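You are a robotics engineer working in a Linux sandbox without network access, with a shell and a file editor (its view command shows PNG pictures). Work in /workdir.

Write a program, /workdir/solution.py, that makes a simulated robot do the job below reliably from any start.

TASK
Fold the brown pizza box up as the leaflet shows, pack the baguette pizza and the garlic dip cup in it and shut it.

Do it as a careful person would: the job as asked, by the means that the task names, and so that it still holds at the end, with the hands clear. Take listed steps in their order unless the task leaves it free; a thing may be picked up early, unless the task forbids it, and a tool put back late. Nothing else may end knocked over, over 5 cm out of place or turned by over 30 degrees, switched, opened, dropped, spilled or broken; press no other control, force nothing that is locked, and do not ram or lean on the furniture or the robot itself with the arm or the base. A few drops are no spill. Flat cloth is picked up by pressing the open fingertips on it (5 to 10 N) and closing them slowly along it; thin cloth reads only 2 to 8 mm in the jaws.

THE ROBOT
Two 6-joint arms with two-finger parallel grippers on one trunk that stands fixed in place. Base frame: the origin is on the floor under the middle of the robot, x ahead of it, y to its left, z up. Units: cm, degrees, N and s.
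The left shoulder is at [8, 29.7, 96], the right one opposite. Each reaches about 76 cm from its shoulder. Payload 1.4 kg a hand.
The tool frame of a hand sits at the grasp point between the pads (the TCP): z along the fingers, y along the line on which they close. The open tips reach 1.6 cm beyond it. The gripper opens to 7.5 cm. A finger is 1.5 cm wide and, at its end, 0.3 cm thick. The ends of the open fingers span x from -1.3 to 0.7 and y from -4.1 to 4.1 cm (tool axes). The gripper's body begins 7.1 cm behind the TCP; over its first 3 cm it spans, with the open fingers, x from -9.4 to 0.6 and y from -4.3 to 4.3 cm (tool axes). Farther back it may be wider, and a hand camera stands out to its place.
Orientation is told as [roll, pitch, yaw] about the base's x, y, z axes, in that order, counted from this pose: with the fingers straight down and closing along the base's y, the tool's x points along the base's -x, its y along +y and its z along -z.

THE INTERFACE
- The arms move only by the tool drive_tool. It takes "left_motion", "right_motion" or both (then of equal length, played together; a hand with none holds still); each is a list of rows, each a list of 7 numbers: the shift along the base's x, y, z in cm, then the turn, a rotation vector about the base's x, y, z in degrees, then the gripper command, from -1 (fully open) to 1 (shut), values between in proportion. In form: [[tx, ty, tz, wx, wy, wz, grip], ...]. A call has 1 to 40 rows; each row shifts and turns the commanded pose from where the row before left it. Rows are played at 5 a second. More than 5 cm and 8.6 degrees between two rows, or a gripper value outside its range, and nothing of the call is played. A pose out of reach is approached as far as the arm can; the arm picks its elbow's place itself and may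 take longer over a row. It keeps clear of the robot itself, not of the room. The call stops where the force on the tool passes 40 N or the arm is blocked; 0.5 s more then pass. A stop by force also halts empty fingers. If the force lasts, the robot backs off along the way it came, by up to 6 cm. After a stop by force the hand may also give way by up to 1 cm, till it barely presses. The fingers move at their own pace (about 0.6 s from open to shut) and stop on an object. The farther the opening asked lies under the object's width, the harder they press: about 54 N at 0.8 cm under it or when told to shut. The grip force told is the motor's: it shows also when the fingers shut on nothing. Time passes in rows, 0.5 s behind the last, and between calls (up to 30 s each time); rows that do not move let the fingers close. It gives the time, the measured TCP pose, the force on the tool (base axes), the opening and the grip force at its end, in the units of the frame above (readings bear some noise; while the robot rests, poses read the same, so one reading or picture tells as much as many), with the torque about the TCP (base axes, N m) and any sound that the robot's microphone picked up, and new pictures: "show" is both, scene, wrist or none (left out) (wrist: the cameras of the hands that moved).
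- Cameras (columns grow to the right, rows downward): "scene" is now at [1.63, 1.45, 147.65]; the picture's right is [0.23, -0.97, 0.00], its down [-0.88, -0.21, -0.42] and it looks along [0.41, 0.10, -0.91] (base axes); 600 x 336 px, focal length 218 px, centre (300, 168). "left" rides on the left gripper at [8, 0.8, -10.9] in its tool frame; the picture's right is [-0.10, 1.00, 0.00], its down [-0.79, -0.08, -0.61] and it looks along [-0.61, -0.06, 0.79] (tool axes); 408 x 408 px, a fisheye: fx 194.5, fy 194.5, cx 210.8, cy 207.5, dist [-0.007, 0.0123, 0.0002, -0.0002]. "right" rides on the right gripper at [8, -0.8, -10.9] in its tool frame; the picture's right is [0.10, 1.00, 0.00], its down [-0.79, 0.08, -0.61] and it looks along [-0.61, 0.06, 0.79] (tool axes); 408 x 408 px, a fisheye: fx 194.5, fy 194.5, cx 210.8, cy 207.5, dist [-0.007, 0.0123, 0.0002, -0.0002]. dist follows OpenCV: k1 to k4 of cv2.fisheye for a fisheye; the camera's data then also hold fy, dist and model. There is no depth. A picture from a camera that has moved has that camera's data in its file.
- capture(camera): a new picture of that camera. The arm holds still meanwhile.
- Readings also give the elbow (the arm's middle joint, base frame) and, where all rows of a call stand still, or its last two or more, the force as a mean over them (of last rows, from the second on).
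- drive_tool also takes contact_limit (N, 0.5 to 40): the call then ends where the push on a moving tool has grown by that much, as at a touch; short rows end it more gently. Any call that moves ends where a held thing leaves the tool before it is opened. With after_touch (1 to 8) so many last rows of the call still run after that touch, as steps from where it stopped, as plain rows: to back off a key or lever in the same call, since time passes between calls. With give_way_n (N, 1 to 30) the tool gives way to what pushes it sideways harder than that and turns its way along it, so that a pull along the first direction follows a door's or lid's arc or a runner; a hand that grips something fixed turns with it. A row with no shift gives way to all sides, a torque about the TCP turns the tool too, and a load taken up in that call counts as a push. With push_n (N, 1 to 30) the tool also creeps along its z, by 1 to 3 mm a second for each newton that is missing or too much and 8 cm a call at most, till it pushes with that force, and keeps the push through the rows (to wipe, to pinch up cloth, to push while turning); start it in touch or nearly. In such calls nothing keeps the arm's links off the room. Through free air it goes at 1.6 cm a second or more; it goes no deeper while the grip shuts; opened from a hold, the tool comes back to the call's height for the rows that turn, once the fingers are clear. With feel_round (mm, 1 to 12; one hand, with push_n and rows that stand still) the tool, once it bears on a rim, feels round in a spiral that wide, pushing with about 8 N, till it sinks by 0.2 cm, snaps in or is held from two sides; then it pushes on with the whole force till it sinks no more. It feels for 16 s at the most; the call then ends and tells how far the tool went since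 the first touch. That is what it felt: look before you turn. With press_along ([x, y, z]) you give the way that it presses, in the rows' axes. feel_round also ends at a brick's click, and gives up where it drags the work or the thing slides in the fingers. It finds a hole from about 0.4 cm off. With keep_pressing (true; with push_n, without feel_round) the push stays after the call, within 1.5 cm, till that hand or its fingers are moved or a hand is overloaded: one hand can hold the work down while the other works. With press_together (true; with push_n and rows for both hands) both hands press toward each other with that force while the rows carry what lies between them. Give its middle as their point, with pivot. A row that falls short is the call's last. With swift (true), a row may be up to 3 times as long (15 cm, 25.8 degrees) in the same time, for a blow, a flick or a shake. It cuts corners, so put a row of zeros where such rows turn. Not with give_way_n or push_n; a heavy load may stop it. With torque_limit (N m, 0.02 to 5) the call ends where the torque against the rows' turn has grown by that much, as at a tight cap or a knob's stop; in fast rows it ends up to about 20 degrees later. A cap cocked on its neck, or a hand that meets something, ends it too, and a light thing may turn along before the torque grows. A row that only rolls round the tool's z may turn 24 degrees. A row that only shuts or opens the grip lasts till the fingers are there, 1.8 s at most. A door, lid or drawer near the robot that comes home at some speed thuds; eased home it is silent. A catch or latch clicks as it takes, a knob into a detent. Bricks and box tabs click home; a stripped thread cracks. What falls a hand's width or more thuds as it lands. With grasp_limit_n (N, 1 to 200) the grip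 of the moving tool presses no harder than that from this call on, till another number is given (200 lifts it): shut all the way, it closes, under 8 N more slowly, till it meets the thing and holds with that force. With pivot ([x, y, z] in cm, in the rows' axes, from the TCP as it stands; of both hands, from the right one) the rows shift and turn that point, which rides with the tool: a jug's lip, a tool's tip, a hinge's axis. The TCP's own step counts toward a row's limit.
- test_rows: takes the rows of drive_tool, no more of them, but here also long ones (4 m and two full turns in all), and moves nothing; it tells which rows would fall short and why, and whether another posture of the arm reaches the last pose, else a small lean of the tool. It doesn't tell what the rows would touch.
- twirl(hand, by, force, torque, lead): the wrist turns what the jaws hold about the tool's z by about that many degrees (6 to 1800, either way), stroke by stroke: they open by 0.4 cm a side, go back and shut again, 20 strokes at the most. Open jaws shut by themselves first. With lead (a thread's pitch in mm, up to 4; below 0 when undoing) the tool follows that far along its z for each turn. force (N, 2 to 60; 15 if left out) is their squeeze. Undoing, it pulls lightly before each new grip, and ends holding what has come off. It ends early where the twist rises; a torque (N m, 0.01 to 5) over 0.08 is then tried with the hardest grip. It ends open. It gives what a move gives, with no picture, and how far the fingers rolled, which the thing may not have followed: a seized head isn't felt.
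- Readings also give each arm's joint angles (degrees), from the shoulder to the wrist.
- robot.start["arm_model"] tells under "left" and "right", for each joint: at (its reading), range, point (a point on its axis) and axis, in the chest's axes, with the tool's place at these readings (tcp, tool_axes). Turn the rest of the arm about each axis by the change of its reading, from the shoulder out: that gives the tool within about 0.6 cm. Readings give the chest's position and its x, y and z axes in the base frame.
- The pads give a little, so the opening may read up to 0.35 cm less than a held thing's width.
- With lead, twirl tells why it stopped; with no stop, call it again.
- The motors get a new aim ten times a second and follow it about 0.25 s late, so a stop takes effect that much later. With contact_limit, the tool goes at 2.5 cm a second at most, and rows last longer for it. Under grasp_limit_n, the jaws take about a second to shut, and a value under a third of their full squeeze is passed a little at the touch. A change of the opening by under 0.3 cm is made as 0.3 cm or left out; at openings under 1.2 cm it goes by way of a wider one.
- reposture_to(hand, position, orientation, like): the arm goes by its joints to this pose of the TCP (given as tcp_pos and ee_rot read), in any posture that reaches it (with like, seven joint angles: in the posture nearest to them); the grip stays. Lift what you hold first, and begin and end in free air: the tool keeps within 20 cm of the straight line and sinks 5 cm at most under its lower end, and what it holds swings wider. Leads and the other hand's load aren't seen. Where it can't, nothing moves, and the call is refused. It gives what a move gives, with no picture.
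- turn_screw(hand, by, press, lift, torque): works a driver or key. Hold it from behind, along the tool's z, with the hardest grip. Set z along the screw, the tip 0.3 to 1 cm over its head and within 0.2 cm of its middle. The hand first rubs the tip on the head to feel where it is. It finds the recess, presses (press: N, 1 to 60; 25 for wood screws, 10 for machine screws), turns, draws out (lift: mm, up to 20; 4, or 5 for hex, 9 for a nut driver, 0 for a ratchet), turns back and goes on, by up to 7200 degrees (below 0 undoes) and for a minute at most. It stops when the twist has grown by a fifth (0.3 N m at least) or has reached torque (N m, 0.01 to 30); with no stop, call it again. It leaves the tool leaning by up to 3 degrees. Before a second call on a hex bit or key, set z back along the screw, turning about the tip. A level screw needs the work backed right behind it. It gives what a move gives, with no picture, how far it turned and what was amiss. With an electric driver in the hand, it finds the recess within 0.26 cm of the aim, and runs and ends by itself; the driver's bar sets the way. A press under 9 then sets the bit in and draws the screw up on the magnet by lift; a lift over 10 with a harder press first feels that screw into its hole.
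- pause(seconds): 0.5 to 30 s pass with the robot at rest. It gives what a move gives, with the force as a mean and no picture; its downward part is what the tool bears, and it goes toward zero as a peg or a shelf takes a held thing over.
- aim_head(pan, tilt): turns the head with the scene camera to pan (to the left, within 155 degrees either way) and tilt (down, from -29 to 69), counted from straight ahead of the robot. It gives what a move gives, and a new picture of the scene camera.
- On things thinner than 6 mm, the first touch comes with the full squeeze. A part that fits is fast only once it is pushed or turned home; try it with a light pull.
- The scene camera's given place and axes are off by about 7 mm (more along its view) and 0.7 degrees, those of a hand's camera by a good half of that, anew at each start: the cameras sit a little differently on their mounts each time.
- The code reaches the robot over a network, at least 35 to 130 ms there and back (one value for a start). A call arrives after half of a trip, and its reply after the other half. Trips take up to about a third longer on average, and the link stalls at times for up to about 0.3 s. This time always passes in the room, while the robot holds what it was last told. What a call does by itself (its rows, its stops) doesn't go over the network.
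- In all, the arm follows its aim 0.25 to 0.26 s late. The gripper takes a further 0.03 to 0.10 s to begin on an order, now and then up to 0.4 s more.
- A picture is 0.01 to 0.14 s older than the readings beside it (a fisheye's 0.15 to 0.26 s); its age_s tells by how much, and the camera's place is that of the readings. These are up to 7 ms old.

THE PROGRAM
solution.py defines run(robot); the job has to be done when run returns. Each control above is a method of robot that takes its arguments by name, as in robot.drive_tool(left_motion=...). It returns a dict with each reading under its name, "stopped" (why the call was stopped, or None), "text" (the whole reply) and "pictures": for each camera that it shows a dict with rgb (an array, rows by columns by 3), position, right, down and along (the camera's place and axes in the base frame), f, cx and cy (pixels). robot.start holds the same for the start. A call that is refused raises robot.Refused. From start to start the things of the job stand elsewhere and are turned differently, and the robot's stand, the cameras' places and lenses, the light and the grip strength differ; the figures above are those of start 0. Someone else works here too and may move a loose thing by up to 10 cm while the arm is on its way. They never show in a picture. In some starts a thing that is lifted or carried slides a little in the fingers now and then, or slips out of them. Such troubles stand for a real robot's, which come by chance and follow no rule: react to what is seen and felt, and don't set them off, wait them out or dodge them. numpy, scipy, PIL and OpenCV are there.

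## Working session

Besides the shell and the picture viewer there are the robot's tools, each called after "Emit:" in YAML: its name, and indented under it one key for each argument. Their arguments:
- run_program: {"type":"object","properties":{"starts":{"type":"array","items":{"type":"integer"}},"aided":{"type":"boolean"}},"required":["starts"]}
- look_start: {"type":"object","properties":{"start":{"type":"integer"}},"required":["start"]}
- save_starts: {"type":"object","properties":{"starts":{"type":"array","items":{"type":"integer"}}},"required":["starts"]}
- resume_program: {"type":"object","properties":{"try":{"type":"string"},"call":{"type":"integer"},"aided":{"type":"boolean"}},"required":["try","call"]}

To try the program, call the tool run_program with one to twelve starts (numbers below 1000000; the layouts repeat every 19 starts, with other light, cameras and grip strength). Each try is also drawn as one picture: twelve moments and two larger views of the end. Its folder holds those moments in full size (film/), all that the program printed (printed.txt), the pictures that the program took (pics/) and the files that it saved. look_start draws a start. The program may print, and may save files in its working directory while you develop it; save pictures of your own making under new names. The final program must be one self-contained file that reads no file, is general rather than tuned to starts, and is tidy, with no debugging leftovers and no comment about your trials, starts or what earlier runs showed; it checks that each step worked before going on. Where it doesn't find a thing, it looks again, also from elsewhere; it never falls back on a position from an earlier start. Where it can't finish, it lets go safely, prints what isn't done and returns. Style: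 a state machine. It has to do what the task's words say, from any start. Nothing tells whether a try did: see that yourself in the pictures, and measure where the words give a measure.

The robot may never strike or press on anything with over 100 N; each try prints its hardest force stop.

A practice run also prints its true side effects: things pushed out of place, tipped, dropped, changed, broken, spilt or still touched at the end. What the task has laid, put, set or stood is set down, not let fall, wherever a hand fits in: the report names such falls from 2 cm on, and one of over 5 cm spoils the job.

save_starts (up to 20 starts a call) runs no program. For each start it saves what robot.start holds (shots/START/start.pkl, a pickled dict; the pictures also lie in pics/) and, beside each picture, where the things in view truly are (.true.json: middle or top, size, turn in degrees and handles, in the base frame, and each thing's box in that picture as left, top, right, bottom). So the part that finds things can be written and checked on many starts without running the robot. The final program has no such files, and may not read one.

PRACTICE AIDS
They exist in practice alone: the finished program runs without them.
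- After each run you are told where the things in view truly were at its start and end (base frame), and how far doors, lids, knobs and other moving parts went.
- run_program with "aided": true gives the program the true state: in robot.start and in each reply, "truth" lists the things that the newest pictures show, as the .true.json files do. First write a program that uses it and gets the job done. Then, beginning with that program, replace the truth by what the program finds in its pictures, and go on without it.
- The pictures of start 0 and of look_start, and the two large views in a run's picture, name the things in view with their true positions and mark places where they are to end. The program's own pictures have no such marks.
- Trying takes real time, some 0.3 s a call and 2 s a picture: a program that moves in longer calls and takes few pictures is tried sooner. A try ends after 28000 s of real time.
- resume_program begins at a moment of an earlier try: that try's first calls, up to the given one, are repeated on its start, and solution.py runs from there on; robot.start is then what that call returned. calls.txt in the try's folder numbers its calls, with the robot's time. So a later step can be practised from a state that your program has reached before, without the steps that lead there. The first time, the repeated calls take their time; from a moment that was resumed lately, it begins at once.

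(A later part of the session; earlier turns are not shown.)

```bash
cd /workdir && awk '/=== roll_front/,0' runs/100_start127/log.txt | grep -v "^   R" | cut -c1-210 | head -150; grep "EAR\|=== " runs/100_start127/log.txt
```

```text
=== roll_front at #235 t=608 #235 
STROKE #240 t618 from -0 end 60 0.0 15.0 -1.0 1.0 inset 1.85 z -0.07 skew 0.4
  felt 2.13
  -> #243 inner=2 top=7
  #245 see l ok -0.3 0.2 0.1 0.4 inner=12/2~3 top=-0/7~0
  #247 see l ok -0.2 0.1 0.1 0.2 inner=11/2~2 top=-0/7~0
  #250 see l ok -0.3 0.0 0.1 0.1 inner=11/2~1 top=-0/7~0
STROKE #252 t644 from 11 end 60 0.0 15.0 -1.0 1.0 inset 2.01 z -0.11 skew 0.3
  felt 2.24
  -> #255 inner=6 top=10
  #257 see l ok -0.2 0.1 0.1 0.3 inner=16/6~2 top=-0/10~0
  #260 see l ok -0.4 0.0 0.2 0.2 inner=17/6~1 top=-0/10~0
  #264 see r ok -0.4 0.0 0.2 0.4 inner=16/6~1 top=-0/10~0
  RIDGE (0, 25) 7
  #281 see l ok 0.0 -0.3 0.2 0.0 inner=102/108~2 top=78/72~2 front=86/90~1
  #285 ! heard: click, click
=== raise_back at #289 t=748 #289 
SLIDE 40.3 13.3 0.0 -> 42.0 11.0 6.0
  slide from 40.3 13.3 0.0 ('left', '0 4', '0.9 -0.5 0.0', '0.0 0.0 -1.0')
  #291 see l ok 0.0 -0.2 0.2 -0.1 inner=93/99~0 top=86/80~0
  #294 box moved 1.9 -2.3 6.0
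  slid 42.0 11.3 6.1
STROKE #302 t775 from -0 end 30 0.0 0.0 1.0 1.0 inset 1.13 z -0.24 skew -0.3
  felt 1.51
  -> #305 flap=8
STROKE #312 t794 from 6 end 33 0.0 0.0 1.0 1.0 inset 2.31 z -0.18 skew -0.1
  felt 3.09
  -> #315 flap=10
STROKE #322 t812 from 9 end 37 0.0 0.0 1.0 1.0 inset 2.36 z -0.16 skew 0.1
  felt 2.61
  -> #325 flap=13
PLAN LidLift 43.0 9.0 10.0 {'end': 80, 'roll': -28, 'flip': 1, 'flap': 12.0, 'opened': 0.0}
SLIDE 41.6 12.1 6.0 -> 43.0 9.0 10.0
  slide from 41.6 12.1 6.0 ('left', '0 4', '0.9 -0.5 0.0', '0.0 0.0 -1.0')
  #333 box moved 1.2 -2.4 4.0
  slid 43.0 9.4 10.6
PLAN LidLift 43.0 9.4 10.6 {'end': 80, 'roll': -28, 'flip': 1, 'flap': 11.0, 'opened': 0.0}
   L #342 0 -0 13 0 0 yaw 10.0 tip 0.1 36.4 6.9 z 0.5 -0.7 -0.5 y 0.0 0.6 -0.8 w 2.34 0.1 F 0 -0 1
  #343 see l ok -0.3 -0.0 0.1 0.6 inner=93/99~0 top=86/80~0 flap=10/13~1
   L #344 0 -0 13 0 0 yaw 10.0 tip 0.2 36.1 1.8 z 0.5 -0.7 -0.5 y 0.0 0.6 -0.8 w 2.34 0.1 F -0 -2 1
   L #345 2 2 14 0 0 yaw 10.0 tip 0.3 33.2 1.1 z 0.5 -0.8 -0.5 y 0.0 0.5 -0.9 w 2.36 0.2 F 1 1 -0
   L #346 2 4 28 0 0 yaw 10.0 tip 0.3 32.9 0.9 z 0.5 -0.8 -0.4 y 0.0 0.5 -0.9 w 0.24 19.4 F -0 1 -1
   L #347 54 26 11 0 0 yaw 10.0 tip 0.4 33.2 0.7 z 0.5 -0.9 -0.2 y 0.0 0.2 -1.0 w 0.24 20.3 F -0 1 -1
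   L #348 16 8 13 0 0 yaw 10.0 tip 0.4 33.2 0.6 z 0.5 -0.9 -0.2 y 0.0 0.2 -1.0 w 0.24 19.8 F -0 3 0
   L #349 16 8 13 0 0 yaw 10.0 tip -1.6 36.2 1.5 z 0.5 -0.9 -0.2 y 0.0 0.2 -1.0 w 4.04 0.1 F 1 -2 -1
  #352 see l ok -0.3 -0.1 0.1 0.1 inner=93/99~0 top=86/80~0
PLAN LidPush 43.0 9.4 10.1 {'end': 130, 'flip': 1, 'first': 24.0}
   L #359 12 5 17 0 0 yaw 10.0 tip 0.3 34.5 0.8 z 0.3 -0.9 -0.3 y 0.0 0.3 -1.0 w 0.22 54.4 F -0 1 0
  #360 see l NO -0.1 -0.1 0.1 0.4 inner=93/99~0 top=86/80~0 back=16/12~1 flap=12/17~2
  #361 see s ok -0.3 -0.1 0.1 0.8 inner=93/99~0 top=86/80~0 flap=13/17~2
  #362 box moved 0.7 -1.8 -2.0
   L #363 14 123 -82 0 0 yaw 8.0 tip 0.8 33.8 -0.9 z 0.0 -0.1 1.0 y 0.0 -1.0 -0.1 w 0.24 21.7 F 0 -0 2
   L #364 6 41 -12 0 0 yaw 9.0 tip 1.4 33.2 0.9 z 0.3 -0.9 0.2 y 0.0 -0.2 -1.0 w 0.24 21.4 F 2 -2 -1
  #365 box moved -0.8 0.1 0.0
  #367 see r ok -0.4 1.0 0.1 0.4 inner=93/99~0 top=86/80~0 back=15/5~2 lid=33/46~3 flap=13/-13~4
=== fold_lid at #367 t=942 #367 lid=46
  #370 see l ok -0.1 0.6 0.2 -0.3 inner=93/99~0 top=86/80~0 back=11/5~1 lid=42/49~1 flap=13/-26~4
PLAN WingTurn 42.8 8.6 8.7 {'flip': 1, 'bend': 0.0, 'first': 0.0, 'end': 105, 'carry': 0, 'slants': [-18, 5], 'way_in': [1, 5], 'opened': 52.0}
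  #373 see r ok -0.2 0.4 0.2 -0.4 inner=93/99~0 top=86/80~0 back=10/5~1 lid=43/49~1 flap=13/-26~4
   L #376 5 49 -26 0 0 yaw 9.0 tip 16.5 29.7 -0.1 z 0.3 -0.9 0.0 y 0.0 -0.0 -1.0 w 6.0 0.0 F 4 1 0
  #377 see l NO -0.2 0.4 0.2 -0.4 inner=93/99~0 top=86/80~0 back=10/5~1 lid=43/49~2 flap=13/-26~4
  #378 see s ok -0.3 0.3 0.2 -0.4 inner=93/99~0 top=86/80~0 back=9/5~1 lid=43/49~1 flap=7/-26~3
   L #379 5 49 -26 0 0 yaw 9.0 tip 11.3 28.2 -0.1 z 0.3 -1.0 0.0 y 0.0 -0.0 -1.0 w 6.0 0.0 F -0 -0 1
   L #380 5 49 -26 0 0 yaw 9.0 tip 11.3 28.5 0.1 z 0.3 -0.9 0.0 y 0.0 -0.0 -1.0 w 6.0 0.2 F 2 -0 -1
   L #381 5 49 -26 0 0 yaw 9.0 tip 11.0 28.6 -0.1 z 0.3 -1.0 0.0 y 0.0 -0.0 -1.0 w 6.0 0.1 F 0 1 -1
   L #382 5 47 -26 1 0 yaw 9.0 tip 10.8 28.7 0.4 z 0.3 -1.0 0.0 y 0.0 0.0 -1.0 w 0.22 35.4 F -1 -0 -1
   L #384 5 62 -26 105 0 yaw 10.0 tip 7.7 28.6 0.6 z 0.0 -1.0 0.3 y 1.0 0.1 0.2 w 0.24 33.0 F 1 -1 2
   L #385 5 47 -26 61 0 yaw 10.0 tip 9.2 28.7 1.5 z 0.1 -1.0 0.2 y 0.9 0.0 -0.5 w 0.22 31.3 F 0 2 -1
   L #386 5 48 -26 61 0 yaw 10.0 tip 9.5 28.7 1.9 z 0.1 -1.0 0.2 y 0.9 -0.0 -0.5 w 6.02 0.1 F -0 1 0
   L #387 3 48 -26 61 0 yaw 10.0 tip 12.0 29.8 7.2 z 0.1 -1.0 0.2 y 0.9 0.0 -0.5 w 6.02 0.0 F -4 -2 -0
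  #391 see l ok -0.2 0.2 0.2 -0.2 inner=93/99~0 top=86/80~0 back=7/3~1 lid=43/48~1 flap=12/-26~2
  #393 see l ok -0.3 0.1 0.2 -0.1 inner=93/99~0 top=86/80~0 back=9/3~1 lid=42/48~1 flap=8/-26~2 wing+=58/61~2
PLAN WingTurn 42.5 8.2 9.9 {'flip': -1, 'bend': 58.0, 'first': 88.0, 'end': 154, 'carry': 0, 'slants': [0, 22], 'way_in': [1, 5], 'opened': 51.0}
  #396 see r ok -0.4 0.2 0.2 -0.3 inner=93/99~0 top=86/80~0 back=8/3~1 lid=43/48~1 flap=7/-26~2 wing+=58/61~2
   L #399 3 48 -26 61 0 yaw 10.0 tip 10.1 29.3 8.2 z -0.0 -0.7 -0.7 y -1.0 0.0 0.0 w 6.04 0.0 F 1 1 0
  #400 see l ok -0.3 0.2 0.2 -0.4 inner=93/99~0 top=86/80~0 back=8/3~1 lid=43/48~1 flap=7/-26~2
   L #401 3 48 -26 61 0 yaw 10.0 tip 9.2 28.2 2.7 z -0.0 -0.7 -0.7 y -1.0 0.0 0.0 w 6.04 0.1 F 0 0 -0
   L #402 3 48 -26 61 0 yaw 10.0 tip 9.3 28.0 2.6 z -0.0 -0.7 -0.7 y -1.0 0.0 0.0 w 6.04 0.0 F 0 -0 0
   L #403 2 48 -26 86 0 yaw 9.0 tip 9.0 28.0 3.1 z -0.0 -0.7 -0.7 y -1.0 0.0 0.0 w 0.22 34.2 F 0 -0 -0
   L #405 0 51 -26 152 0 yaw 9.0 tip 6.2 27.9 1.2 z 0.8 -0.5 -0.4 y -0.5 0.0 -0.9 w 0.22 33.4 F -2 -1 2
   L #406 18 23 -26 90 0 yaw 9.0 tip 8.9 27.9 3.0 z -0.0 -0.5 -0.9 y -1.0 0.0 -0.0 w 0.22 33.2 F 0 2 -1
   L #407 8 34 -26 90 0 yaw 9.0 tip 8.6 27.4 4.8 z -0.0 -0.6 -0.8 y -1.0 0.0 0.0 w 6.02 0.1 F 0 0 -1
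   L #408 8 34 -26 90 0 yaw 9.0 tip 8.8 27.8 10.2 z -0.0 -0.6 -0.8 y -1.0 -0.0 0.0 w 6.02 0.2 F 3 -0 0
  #411 see l ok -0.3 0.2 0.2 -0.1 inner=93/99~0 top=86/80~0 back=2/8~1 lid=42/34~1 flap=4/-26~7
=== fold_lid at #411 t=1064 #411 
PLAN WingTurn 42.6 8.4 8.9 {'flip': -1, 'bend': -0.0, 'first': 15.0, 'end': 105, 'carry': 0, 'slants': [-26, 5], 'way_in': [7, 0], 'opened': 44.0}
   L #417 8 34 -26 90 0 yaw 9.0 tip -11.4 35.4 0.8 z 0.3 -1.0 -0.1 y -0.3 0.0 -1.0 w 6.0 0.0 F -1 -1 0
  #418 see l ok -0.4 0.1 0.2 -0.2 inner=93/99~0 top=86/80~0 back=3/8~1 lid=41/34~1 flap=3/-26~7
   L #419 8 34 -26 90 0 yaw 9.0 tip -11.1 28.3 0.9 z 0.3 -1.0 -0.1 y -0.3 0.0 -1.0 w 6.0 0.1 F -0 -0 -0
   L #420 8 34 -26 90 0 yaw 9.0 tip -10.9 28.0 0.8 z 0.3 -1.0 -0.1 y -0.3 0.0 -1.0 w 6.0 0.1 F 0 -0 1
   L #421 8 34 -26 90 0 yaw 9.0 tip -11.1 27.8 0.7 z 0.3 -1.0 -0.1 y -0.3 0.0 -1.0 w 6.0 0.1 F 0 0 1
   L #422 5 38 -26 90 13 yaw 8.0 tip -10.9 27.8 0.8 z 0.3 -1.0 -0.1 y -0.2 0.0 -1.0 w 0.22 33.8 F -1 -0 0
   L #424 -0 50 -26 90 105 yaw 9.0 tip -8.0 27.7 2.3 z -0.2 -0.8 -0.6 y -1.0 0.0 0.3 w 0.24 34.3 F -2 -0 6
   L #425 13 24 -26 90 62 yaw 7.0 tip -8.9 27.9 2.0 z 0.2 -0.9 -0.5 y -0.9 0.1 -0.5 w 0.26 34.7 F -1 -0 -0
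   L #426 8 33 -26 90 61 yaw 7.0 tip -9.8 27.6 2.6 z 0.2 -0.9 -0.4 y -0.9 0.0 -0.5 w 6.0 0.1 F -0 0 -1
   L #427 8 33 -26 90 61 yaw 7.0 tip -10.0 34.3 3.3 z 0.2 -0.9 -0.3 y -0.9 0.0 -0.5 w 6.0 0.1 F 0 -0 -1
  #431 see l ok -0.5 -0.3 0.2 0.1 inner=93/99~0 top=86/80~0 back=2/8~1 lid=40/33~1 flap=-6/-26~8
PLAN WingTurn 42.5 8.0 7.1 {'flip': 1, 'bend': 61.0, 'first': 61.0, 'end': 154, 'carry': 0, 'slants': [35, 14], 'way_in': [1, 5], 'opened': 42.0}
  #434 see r ok -0.3 -0.2 0.2 0.1 inner=93/99~0 top=86/80~0 back=2/8~1 lid=40/33~1
   L #437 8 33 -26 90 61 yaw 7.0 tip -12.2 28.5 6.1 z 0.3 -0.8 -0.5 y 0.9 -0.0 0.5 w 6.0 0.0 F 0 0 0
  #438 see l ok -0.5 -0.2 0.2 0.3 inner=93/99~0 top=86/80~0 back=3/8~1 lid=39/33~1
   L #439 8 33 -26 90 61 yaw 7.0 tip -9.7 27.8 1.9 z 0.3 -0.8 -0.5 y 0.9 -0.0 0.5 w 6.0 0.1 F 0 -0 1
   L #440 8 33 -26 90 60 yaw 7.0 tip -9.5 27.7 1.9 z 0.3 -0.8 -0.5 y 0.9 -0.0 0.5 w 0.22 33.4 F 0 0 0
   L #442 10 30 -26 90 151 yaw 8.0 tip -6.8 27.4 1.2 z -0.2 -1.0 -0.2 y 0.5 0.0 -0.9 w 0.24 34.0 F -1 -1 -1
   L #443 0 48 -26 90 89 yaw 8.0 tip -8.6 27.5 2.5 z 0.0 -0.9 -0.3 y 1.0 0.0 0.0 w 0.22 33.4 F 0 0 1
   L #444 3 45 -26 90 89 yaw 8.0 tip -8.6 27.9 1.0 z 0.0 -0.9 -0.4 y 1.0 -0.0 0.0 w 6.04 0.1 F 0 1 0
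   L #445 3 45 -26 90 89 yaw 8.0 tip -8.7 29.3 5.6 z 0.0 -0.9 -0.4 y 1.0 -0.0 0.0 w 6.04 0.0 F 0 1 -0
  #448 see l ok -0.4 -0.0 0.2 -0.5 inner=93/99~0 top=86/80~0 back=7/3~1 lid=41/45~1
=== fold_lid at #448 t=1165 #448 
  #450 see l ok -0.5 0.1 0.2 -0.4 inner=93/99~0 top=86/80~0 back=6/3~1 lid=41/45~1
  #452 see l ok -0.5 0.0 0.2 -0.4 inner=93/99~0 top=86/80~0 flap=-29/-26~2
PLAN FlapTurn 42.5 8.2 7.6 {'end': 122, 'roll': -28, 'flip': 1, 'flap': -29.0, 'opened': 48.0}
  #455 see r ok -0.4 0.1 0.2 -0.3 inner=93/99~0 top=86/80~0 lid=42/45~1
   L #458 3 44 -26 90 89 yaw 8.0 tip -3.0 38.0 -1.3 z 0.5 -0.9 0.2 y 0.0 -0.2 -1.0 w 5.0 0.0 F -0 -0 -0
  #459 see l ok -0.4 0.1 0.2 -0.3 inner=93/99~0 top=86/80~0
   L #460 3 44 -26 90 89 yaw 8.0 tip -0.0 33.1 -0.3 z 0.5 -0.9 0.2 y 0.0 -0.2 -1.0 w 5.0 0.0 F 0 0 0
   L #461 3 45 -12 90 89 yaw 8.0 tip -0.1 32.9 -0.4 z 0.5 -0.9 0.2 y -0.0 -0.2 -1.0 w 0.22 34.3 F -1 1 0
   L #463 3 44 122 90 89 yaw 7.0 tip -0.1 31.5 0.9 z 0.5 0.5 -0.8 y -0.0 0.9 0.5 w 0.22 34.2 F -1 1 1
   L #464 3 44 67 90 89 yaw 7.0 tip 0.0 32.5 1.1 z 0.5 -0.3 -0.8 y 0.0 0.9 -0.4 w 0.22 33.8 F 0 -0 0
   L #465 3 44 66 90 89 yaw 7.0 tip -0.0 32.4 1.2 z 0.5 -0.4 -0.8 y 0.0 0.9 -0.4 w 5.0 0.1 F 1 0 -0
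   L #466 3 44 66 90 89 yaw 7.0 tip -2.8 34.5 5.8 z 0.5 -0.4 -0.8 y 0.0 0.9 -0.4 w 5.0 0.1 F -0 1 0
=== fold_lid at #471 t=1219 #471 
=== pack at #472 t=1219 #472 
  #478 find True -0.3 0.0 0.2 0.5 
  #480 food baguette  40.0 -17.9 178.5 true 40.2 -18.0 75.3 179.0 0.0
CARRY right baguette 40.0 -17.9 178.5 -> 40.1 8.3 119.5 true 40.2 -18.0 75.3 179.0 0.0
  #482 food baguette  39.9 -18.0 180.0 true 40.2 -18.0 75.3 179.0 0.0
  #485 held right 4.48 3.0 -0.0 -0.0 -1.0 true 40.2 -18.0 75.3 179.0 0.0
  #486 held right 4.48 2.7 -0.0 0.0 -1.0 true 40.6 7.7 82.1 119.0 1.0
  #488 food baguette {'held': True} 40.4 7.6 118.5 true 40.6 7.7 82.1 119.0 1.0
  #491 food baguette  40.0 8.2 118.5 true 40.2 8.3 75.6 119.0 0.0
  #495 find True -0.3 0.1 0.2 0.6 
  #497 food baguette  39.9 8.3 118.5 true 40.2 8.3 75.6 119.0 0.0
  #499 food cup  61.5 -10.4 0.0 true 62.0 -10.5 75.4 32.0 0.0
CARRY right cup 61.5 -10.4 0.0 -> 46.3 13.5 7.6 true 62.0 -10.5 75.4 32.0 0.0
  #502 food cup  61.7 -10.3 0.0 true 62.0 -10.5 75.4 32.0 0.0
  #505 held right 5.12 6.7 0.5 0.2 -0.9 true 62.0 -10.2 75.5 31.0 0.0
  #506 held right 5.12 7.3 0.4 0.2 -0.9 true 46.8 13.3 79.5 39.0 1.0
  #508 food cup {'held': True} 46.2 13.4 7.3 true 46.8 13.3 79.5 39.0 1.0
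  #511 food cup  46.5 13.4 7.6 true 46.7 13.3 75.7 39.0 0.0
  #515 find True -0.3 0.1 0.2 0.5 
  #517 food baguette  40.0 8.3 118.5 true 40.2 8.3 75.6 119.0 0.0
  #519 food cup  46.3 13.4 7.6 true 46.7 13.3 75.7 39.0 0.0
=== shut at #519 t=1346 #519 
   S r #525 3 44 66 box 43.0 8.2 7.0 front 0.3 29.8 13.4 rear 29.8 10.0 sq 0.0 F 0 0 1 | hold -7.9 -8.5 6.5 F 0 -1 2
   S r #526 3 44 66 box 43.0 8.2 7.0 front 0.3 29.8 13.4 rear 29.8 10.0 sq 0.0 F 1 -0 1 | hold -8.1 -8.5 5.3 F -0 -1 12
   S l #527 3 44 66 box 43.0 8.2 7.0 front 2.9 31.0 13.3 rear 31.0 13.3 sq 36.0 F -0 0 1 | hold -8.1 -8.5 5.3 F -1 -2 13
  reseat -7.7 -8.8 4.7 bears -7.9 -8.9 4.4
  #529 box moved 5.2 -7.9 -44.0
   S l #529 33 83 66 box 48.2 0.3 -37.0 front -0.9 8.2 14.0 rear 8.2 14.0 sq 34.8 F 3 5 7 | hold -8.8 -8.6 5.3 F -1 -2 13
=== make_room at #23 t=61 #23 
=== raise_sides at #43 t=109 #43 
=== fold_ears at #147 t=371 #147 
EAR fear+ #163 side+=75 fear+=84
EAR fear- #177 side-=80 fear-=85
EAR bear+ #196 side+=72 bear+=90
EAR bear- #212 bear-=95
=== roll_front at #235 t=608 #235 
=== raise_back at #289 t=748 #289 
=== fold_lid at #367 t=942 #367 lid=46
=== fold_lid at #411 t=1064 #411 
=== fold_lid at #448 t=1165 #448 
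=== fold_lid at #471 t=1219 #471 
=== pack at #472 t=1219 #472 
=== shut at #519 t=1346 #519 
=== done at #545 t=1444 #545 
```

View /workdir/runs/100_start127/film.png

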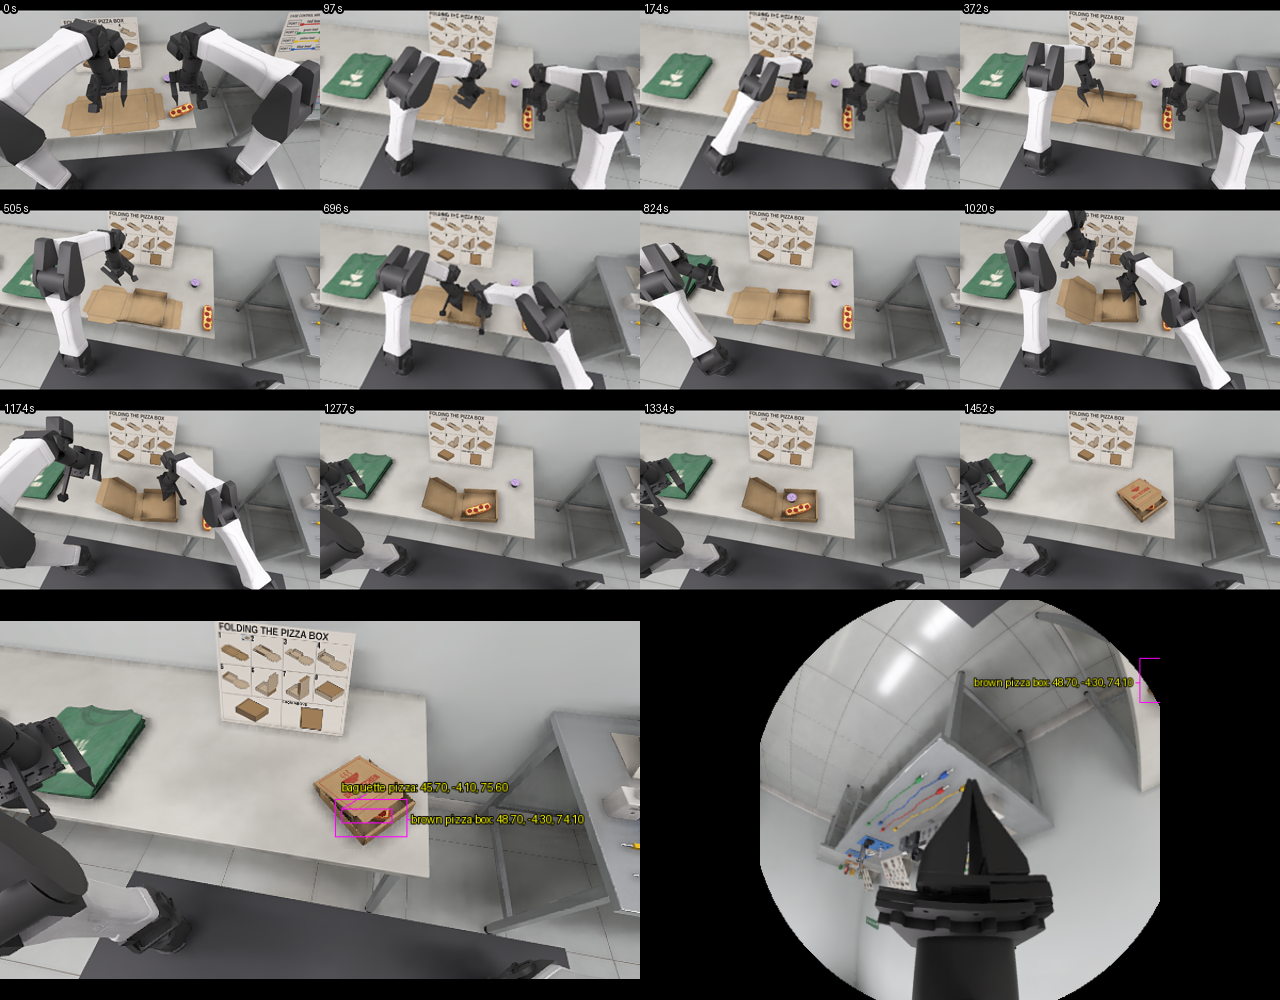

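```bash
cd /workdir && for s in 119 120 121 122 123 124 125 126 127 128 129 130; do echo "--- $s"; awk '/PLAN LidLift/{p=1} /=== fold_lid/{p=0} p' runs/100_start$s/log.txt | grep -v "see [lrs] ok\|slide from" | sed 's/inner=[^ ]* top=[^ ]*//; s/ z .* w / w /' | awk '/PLAN LidPush/{q=1} q||/raise_back/' | cut -c1-130 | head -8; done
```

```text
--- 119
PLAN LidPush 41.7 11.8 4.0 {'end': 130, 'flip': 1, 'first': 24.0}
   L #441 23 -1 14 0 0 yaw 4.0 tip 0.2 34.6 -1.5 w 0.0 17.9 F 0 -1 1
   L #444 91 38 14 0 0 yaw 4.0 tip 0.1 27.9 0.2 w 0.0 17.8 F -0 1 0
   L #445 43 18 14 0 0 yaw 4.0 tip 0.2 31.5 -5.9 w 0.0 17.2 F -1 -2 1
--- 120
PLAN LidPush 41.7 12.0 7.2 {'end': 130, 'flip': 1, 'first': 24.0}
   L #510 24 -1 14 0 0 yaw 7.0 tip 0.1 34.7 -2.3 w 0.0 0.0 F 0 1 -1
   L #513 91 39 14 0 0 yaw 7.0 tip 0.0 28.0 -0.0 w 0.0 0.3 F 0 1 2
   L #514 43 18 14 0 0 yaw 7.0 tip 0.1 31.5 -6.1 w 0.0 0.1 F -0 -0 1
--- 121
PLAN LidPush 41.4 12.6 7.5 {'end': 130, 'flip': 1, 'first': 24.0}
   L #398 18 5 15 0 0 yaw 7.0 tip -0.3 34.4 -2.2 w 0.0 22.8 F -2 -2 0
   L #401 91 39 15 0 0 yaw 7.0 tip -0.2 27.9 0.0 w 0.0 22.8 F -1 0 2
   L #402 43 18 15 0 0 yaw 7.0 tip -0.0 31.3 -6.5 w 0.0 22.5 F -1 -0 0
--- 122
PLAN LidPush 44.0 7.2 14.1 {'end': 130, 'flip': 1, 'first': 24.0}
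   L #401 19 5 12 0 0 yaw 14.0 tip 0.3 34.8 -1.8 w 0.0 9.3 F -0 -1 -0
   L #404 91 38 12 0 0 yaw 14.0 tip -0.0 27.8 -0.1 w 0.0 9.5 F -1 1 2
   L #405 43 18 12 0 0 yaw 14.0 tip -0.0 31.6 -6.2 w 0.0 9.5 F -0 -1 1
--- 123
PLAN LidPush 41.3 9.6 3.1 {'end': 130, 'flip': 1, 'first': 24.0}
   L #398 12 12 13 0 0 yaw 3.0 tip -0.4 34.9 -2.0 w 0.0 21.0 F -0 -1 1
   L #401 91 39 13 0 0 yaw 3.0 tip -0.5 27.6 0.1 w 0.0 21.3 F -1 0 1
   L #402 43 18 13 0 0 yaw 3.0 tip -0.1 31.2 -6.5 w 0.0 21.1 F -1 -1 -0
--- 124
PLAN LidPush 41.1 6.2 9.3 {'end': 130, 'flip': 1, 'first': 25.0}
   L #414 7 11 14 0 0 yaw 8.0 tip 0.1 35.5 1.1 w 0.0 25.9 F 0 2 1
   L #415 6 11 16 0 0 yaw 8.0 tip 0.1 35.4 1.3 w 0.0 25.3 F -2 5 2
  #417 box moved 0.2 -1.0 1.0
PLAN LidPush 40.9 7.6 8.3 {'end': 130, 'flip': 1, 'first': 22.0}
PLAN LidPush 41.1 5.2 9.7 {'end': 130, 'flip': 1, 'first': 20.0}
   L #426 2 11 18 0 0 yaw 9.0 tip 0.3 35.3 1.5 w 0.0 25.7 F -1 5 2
  #428 box moved 0.3 -0.6 -2.0
--- 125
PLAN LidPush 46.0 4.6 17.1 {'end': 130, 'flip': 1, 'first': 24.0}
   L #483 24 -1 12 0 0 yaw 17.0 tip 0.1 34.7 -1.9 w 0.0 0.1 F -1 0 0
   L #486 91 38 12 0 0 yaw 17.0 tip 0.3 28.3 -0.1 w 0.0 0.1 F -0 0 0
   L #487 43 18 12 0 0 yaw 17.0 tip 0.2 31.8 -6.0 w 0.0 0.0 F -1 0 -1
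--- 126
PLAN LidPush 44.1 12.2 2.5 {'end': 130, 'flip': 1, 'first': 23.0}
   L #435 23 -1 15 0 0 yaw 2.0 tip -0.4 34.9 -1.8 w 0.0 9.3 F -0 1 -1
   L #438 91 38 15 0 0 yaw 2.0 tip -0.1 28.0 0.0 w 0.0 9.6 F -1 0 0
   L #439 43 18 15 0 0 yaw 2.0 tip -0.2 31.8 -5.9 w 0.0 8.8 F -1 -1 -1
--- 127
PLAN LidPush 43.0 9.4 10.1 {'end': 130, 'flip': 1, 'first': 24.0}
   L #359 12 5 17 0 0 yaw 10.0 tip 0.3 34.5 0.8 w 0.22 54.4 F -0 1 0
  #360 see l NO -0.1 -0.1 0.1 0.4  back=16/12~1 flap=12/17~2
  #362 box moved 0.7 -1.8 -2.0
   L #363 14 123 -82 0 0 yaw 8.0 tip 0.8 33.8 -0.9 w 0.24 21.7 F 0 -0 2
   L #364 6 41 -12 0 0 yaw 9.0 tip 1.4 33.2 0.9 w 0.24 21.4 F 2 -2 -1
  #365 box moved -0.8 0.1 0.0
--- 128
PLAN LidPush 43.0 7.8 10.9 {'end': 130, 'flip': 1, 'first': 24.0}
   L #408 10 7 18 0 0 yaw 11.0 tip 0.1 34.6 0.9 w 0.22 54.9 F 2 1 -0
  #410 box moved 0.8 -1.6 -2.0
   L #411 9 126 -80 0 0 yaw 9.0 tip 0.4 34.5 -0.8 w 0.25 21.3 F 0 -1 3
   L #412 4 42 -11 0 0 yaw 9.0 tip 1.3 33.2 1.2 w 0.25 21.4 F 2 -2 -2
  #413 box moved -0.7 0.2 1.0
--- 129
PLAN LidPush 41.9 12.2 8.2 {'end': 130, 'flip': 1, 'first': 24.0}
   L #506 10 10 13 0 0 yaw 8.0 tip 0.4 35.3 -0.6 w 0.0 0.0 F -2 -2 0
PLAN LidPush 41.1 14.9 7.6 {'end': 130, 'flip': 1, 'first': 21.0}
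PLAN LidPush 42.3 12.1 8.9 {'end': 130, 'flip': 1, 'first': 21.0}
   L #517 11 10 13 0 0 yaw 8.0 tip 0.1 34.7 -1.9 w 0.0 0.0 F 1 -1 1
   L #520 91 39 13 0 0 yaw 8.0 tip -0.0 27.9 -0.1 w 0.0 0.3 F -0 0 0
   L #521 43 18 13 0 0 yaw 8.0 tip -0.0 31.4 -6.4 w 0.0 0.0 F 1 0 -0
--- 130
PLAN LidPush 41.4 13.5 5.0 {'end': 130, 'flip': 1, 'first': 23.0}
   L #392 18 -2 19 0 0 yaw 5.0 tip 0.0 34.4 1.0 w 0.26 14.6 F 0 -2 -0
  #393 see l NO 1.1 -0.2 -0.3 -0.2 back=21/18~1 lid=2/-2~1 top=86/80~0 inner=93/99~0 flap=14/19~3
  #395 box moved 0.7 -1.7 -4.0
   L #396 22 115 -83 0 0 yaw 1.0 tip 0.5 33.6 -1.3 w 0.23 19.6 F -0 -0 3
  #397 box moved -0.3 0.0 2.0
   L #397 12 36 -12 0 0 yaw 3.0 tip 1.1 33.3 0.9 w 0.26 20.3 F 2 -2 -1
  #398 box moved -0.4 0.4 0.0
```

```bash
cd /workdir && awk '/=== shut/,0' runs/100_start129/log.txt | cut -c1-220 | head -30; sed -n 675,690p runs/100_start129/calls.txt | cut -c1-250; grep -n "#412 \|#411 \|#413 " runs/100_start129/log.txt | cut -c1-250; grep -n "#363 \|#364 \|#365 " runs/100_start125/log.txt | cut -c1-250
```

```text
=== shut at #672 t=1739 #672 
   S r #678 39 18 65 box 42.7 12.2 6.0 front -4.2 13.4 20.5 rear 16.6 21.2 sq 0.1 F 0 -2 0 | hold -8.0 -8.1 6.2 F -2 0 2
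   S r #679 39 18 65 box 42.7 12.2 6.0 front -4.2 13.4 20.5 rear 16.6 21.2 sq 0.1 F 0 -0 0 | hold -8.4 -8.1 4.8 F -0 -1 12
  #680 ! left hand out of reach, approached as far as the arm can: row 12 (row 12: joint 4 at its end (1 is at the shou
   S l #680 39 18 65 box 42.7 12.2 6.0 front 0.5 16.2 28.5 rear 17.7 28.3 sq 0.0 F -0 -0 -1 | hold -8.4 -8.1 4.8 F -0 -1 11
  #681 ! left hand out of reach, approached as far as the arm can: row 5 (row 5: joint 4 at its end (1 is at the should
   S l #681 39 18 65 box 42.7 12.2 6.0 front 5.7 16.5 32.0 rear 16.6 32.0 sq 0.0 F 3 -0 2 | hold -8.4 -8.1 4.8 F 0 -0 12
  #682 ! left hand out of reach, approached as far as the arm can: row 3 (row 3: joint 4 at its end (1 is at the should
   S l #682 39 18 65 box 42.7 12.2 6.0 front 7.1 16.4 33.5 rear 16.5 33.5 sq 0.0 F 2 -0 1 | hold -8.4 -8.1 4.8 F -0 -1 11
  #683 ! left hand out of reach, approached as far as the arm can: row 3 (row 3: joint 4 at its end (1 is at the should
   S l #683 39 18 65 box 42.7 12.2 6.0 front 8.6 16.4 35.1 rear 16.4 35.1 sq 0.0 F -0 -0 1 | hold -8.4 -8.1 4.8 F -0 -1 11
shut: the left hand does not get to its place
   S r #684 39 18 65 box 42.7 12.2 6.0 front 8.6 16.4 35.1 rear 16.4 35.1 sq 0.0 F 0 -0 1 | hold -8.0 -8.0 11.0 F 1 0 -1
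   S l #685 39 18 65 box 42.7 12.2 6.0 front -15.4 39.8 28.3 rear 39.8 28.3 sq 0.0 F 1 0 1 | hold -8.0 -8.0 11.0 F 1 1 -1
   S r #686 39 18 65 box 42.7 12.2 6.0 front -15.4 39.8 28.3 rear 39.8 28.3 sq 0.0 F 1 1 -0 | hold -25.6 -59.7 28.3 F -0 -0 1
  #688 find True -0.8 -0.0 -0.0 0.1 
=== shut at #688 t=1777 #688 
   S l #689 39 18 65 box 42.7 12.2 6.0 front -4.1 13.8 20.7 rear 16.9 21.4 sq 0.0 F -1 -0 0 | hold -25.6 -59.7 28.3 F 0 -1 1
  #690 see l ok -0.8 -0.1 -0.0 -0.0 top=86/80~0 inner=93/98~0
   S r #694 39 18 65 box 42.7 12.2 6.0 front -4.1 13.8 20.7 rear 17.0 21.4 sq 0.1 F 0 0 -0 | hold -8.2 -8.2 6.1 F -1 -0 2
   S r #695 39 18 65 box 42.7 12.2 6.0 front -4.1 13.8 20.7 rear 17.0 21.4 sq 0.1 F 0 -0 1 | hold -8.4 -8.1 4.8 F -0 -1 12
  #696 ! left hand out of reach, approached as far as the arm can: row 9 (row 9: joint 4 at its end (1 is at the should
   S l #696 39 18 65 box 42.7 12.2 6.0 front -1.0 14.3 30.4 rear 16.2 30.8 sq 0.1 F 3 -0 2 | hold -8.4 -8.0 4.8 F -0 -1 12
  #697 ! left hand out of reach, approached as far as the arm can: row 7 (row 7: joint 4 at its end (1 is at the should
   S l #697 39 18 65 box 42.7 12.2 6.0 front 6.4 13.8 36.0 rear 13.9 36.1 sq 0.1 F -4 0 -3 | hold -8.4 -8.1 4.8 F -1 -1 12
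  #698 ! left hand out of reach, approached as far as the arm can: row 3 (row 3: joint 4 at its end (1 is at the should
   S l #698 39 18 65 box 42.7 12.2 6.0 front 8.3 13.5 37.2 rear 13.5 37.2 sq 11.5 F -1 0 -2 | hold -8.4 -8.1 4.8 F -1 -1 12
  #699 ! left hand out of reach, approached as far as the arm can: row 8 (row 8: joint 4 at its end (1 is at the should
   S l #699 39 18 65 box 42.7 12.2 6.0 front 11.5 15.2 33.6 rear 15.2 33.6 sq 11.6 F 1 0 0 | hold -8.4 -8.1 4.8 F -0 -1 12
shut: the left hand does not get to its place
675 1744.1 s capture
676 1750.3 s drive_tool
677 1750.4 s capture
678 1751.8 s drive_tool
679 1755.0 s drive_tool
680 1758.6 s drive_tool
681 1760.2 s drive_tool
682 1761.5 s drive_tool
683 1762.8 s drive_tool
684 1764.8 s drive_tool
685 1769.3 s drive_tool
686 1775.5 s drive_tool
687 1776.7 s aim_head
688 1776.8 s capture
689 1788.6 s drive_tool
690 1788.8 s capture
157:   R l #411 90 72 108 |  90 88 90 90 tip -3.1 4.1 6.0 lean -19 w 0.06 0.0 F -1 0 -1 c 0
159:  #412 ! left hand out of reach, approached as far as the arm can: row 19 (row 19: joint 4 at its end (1 is at the shou
160:   R l #412 90 72 108 |  90 88 90 90 tip 9.1 1.5 12.9 lean -14 w 0.06 0.0 F 2 2 0 c 0
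161:   R l #413 90 72 108 |  90 88 90 90 tip 7.2 -7.9 8.4 lean -14 w 0.06 0.1 F 0 0 -0 c 0
133:  #364 ! left hand out of reach, approached as far as the arm can: row 1 (row 1: joint 4 at its end (1 is at the should
```

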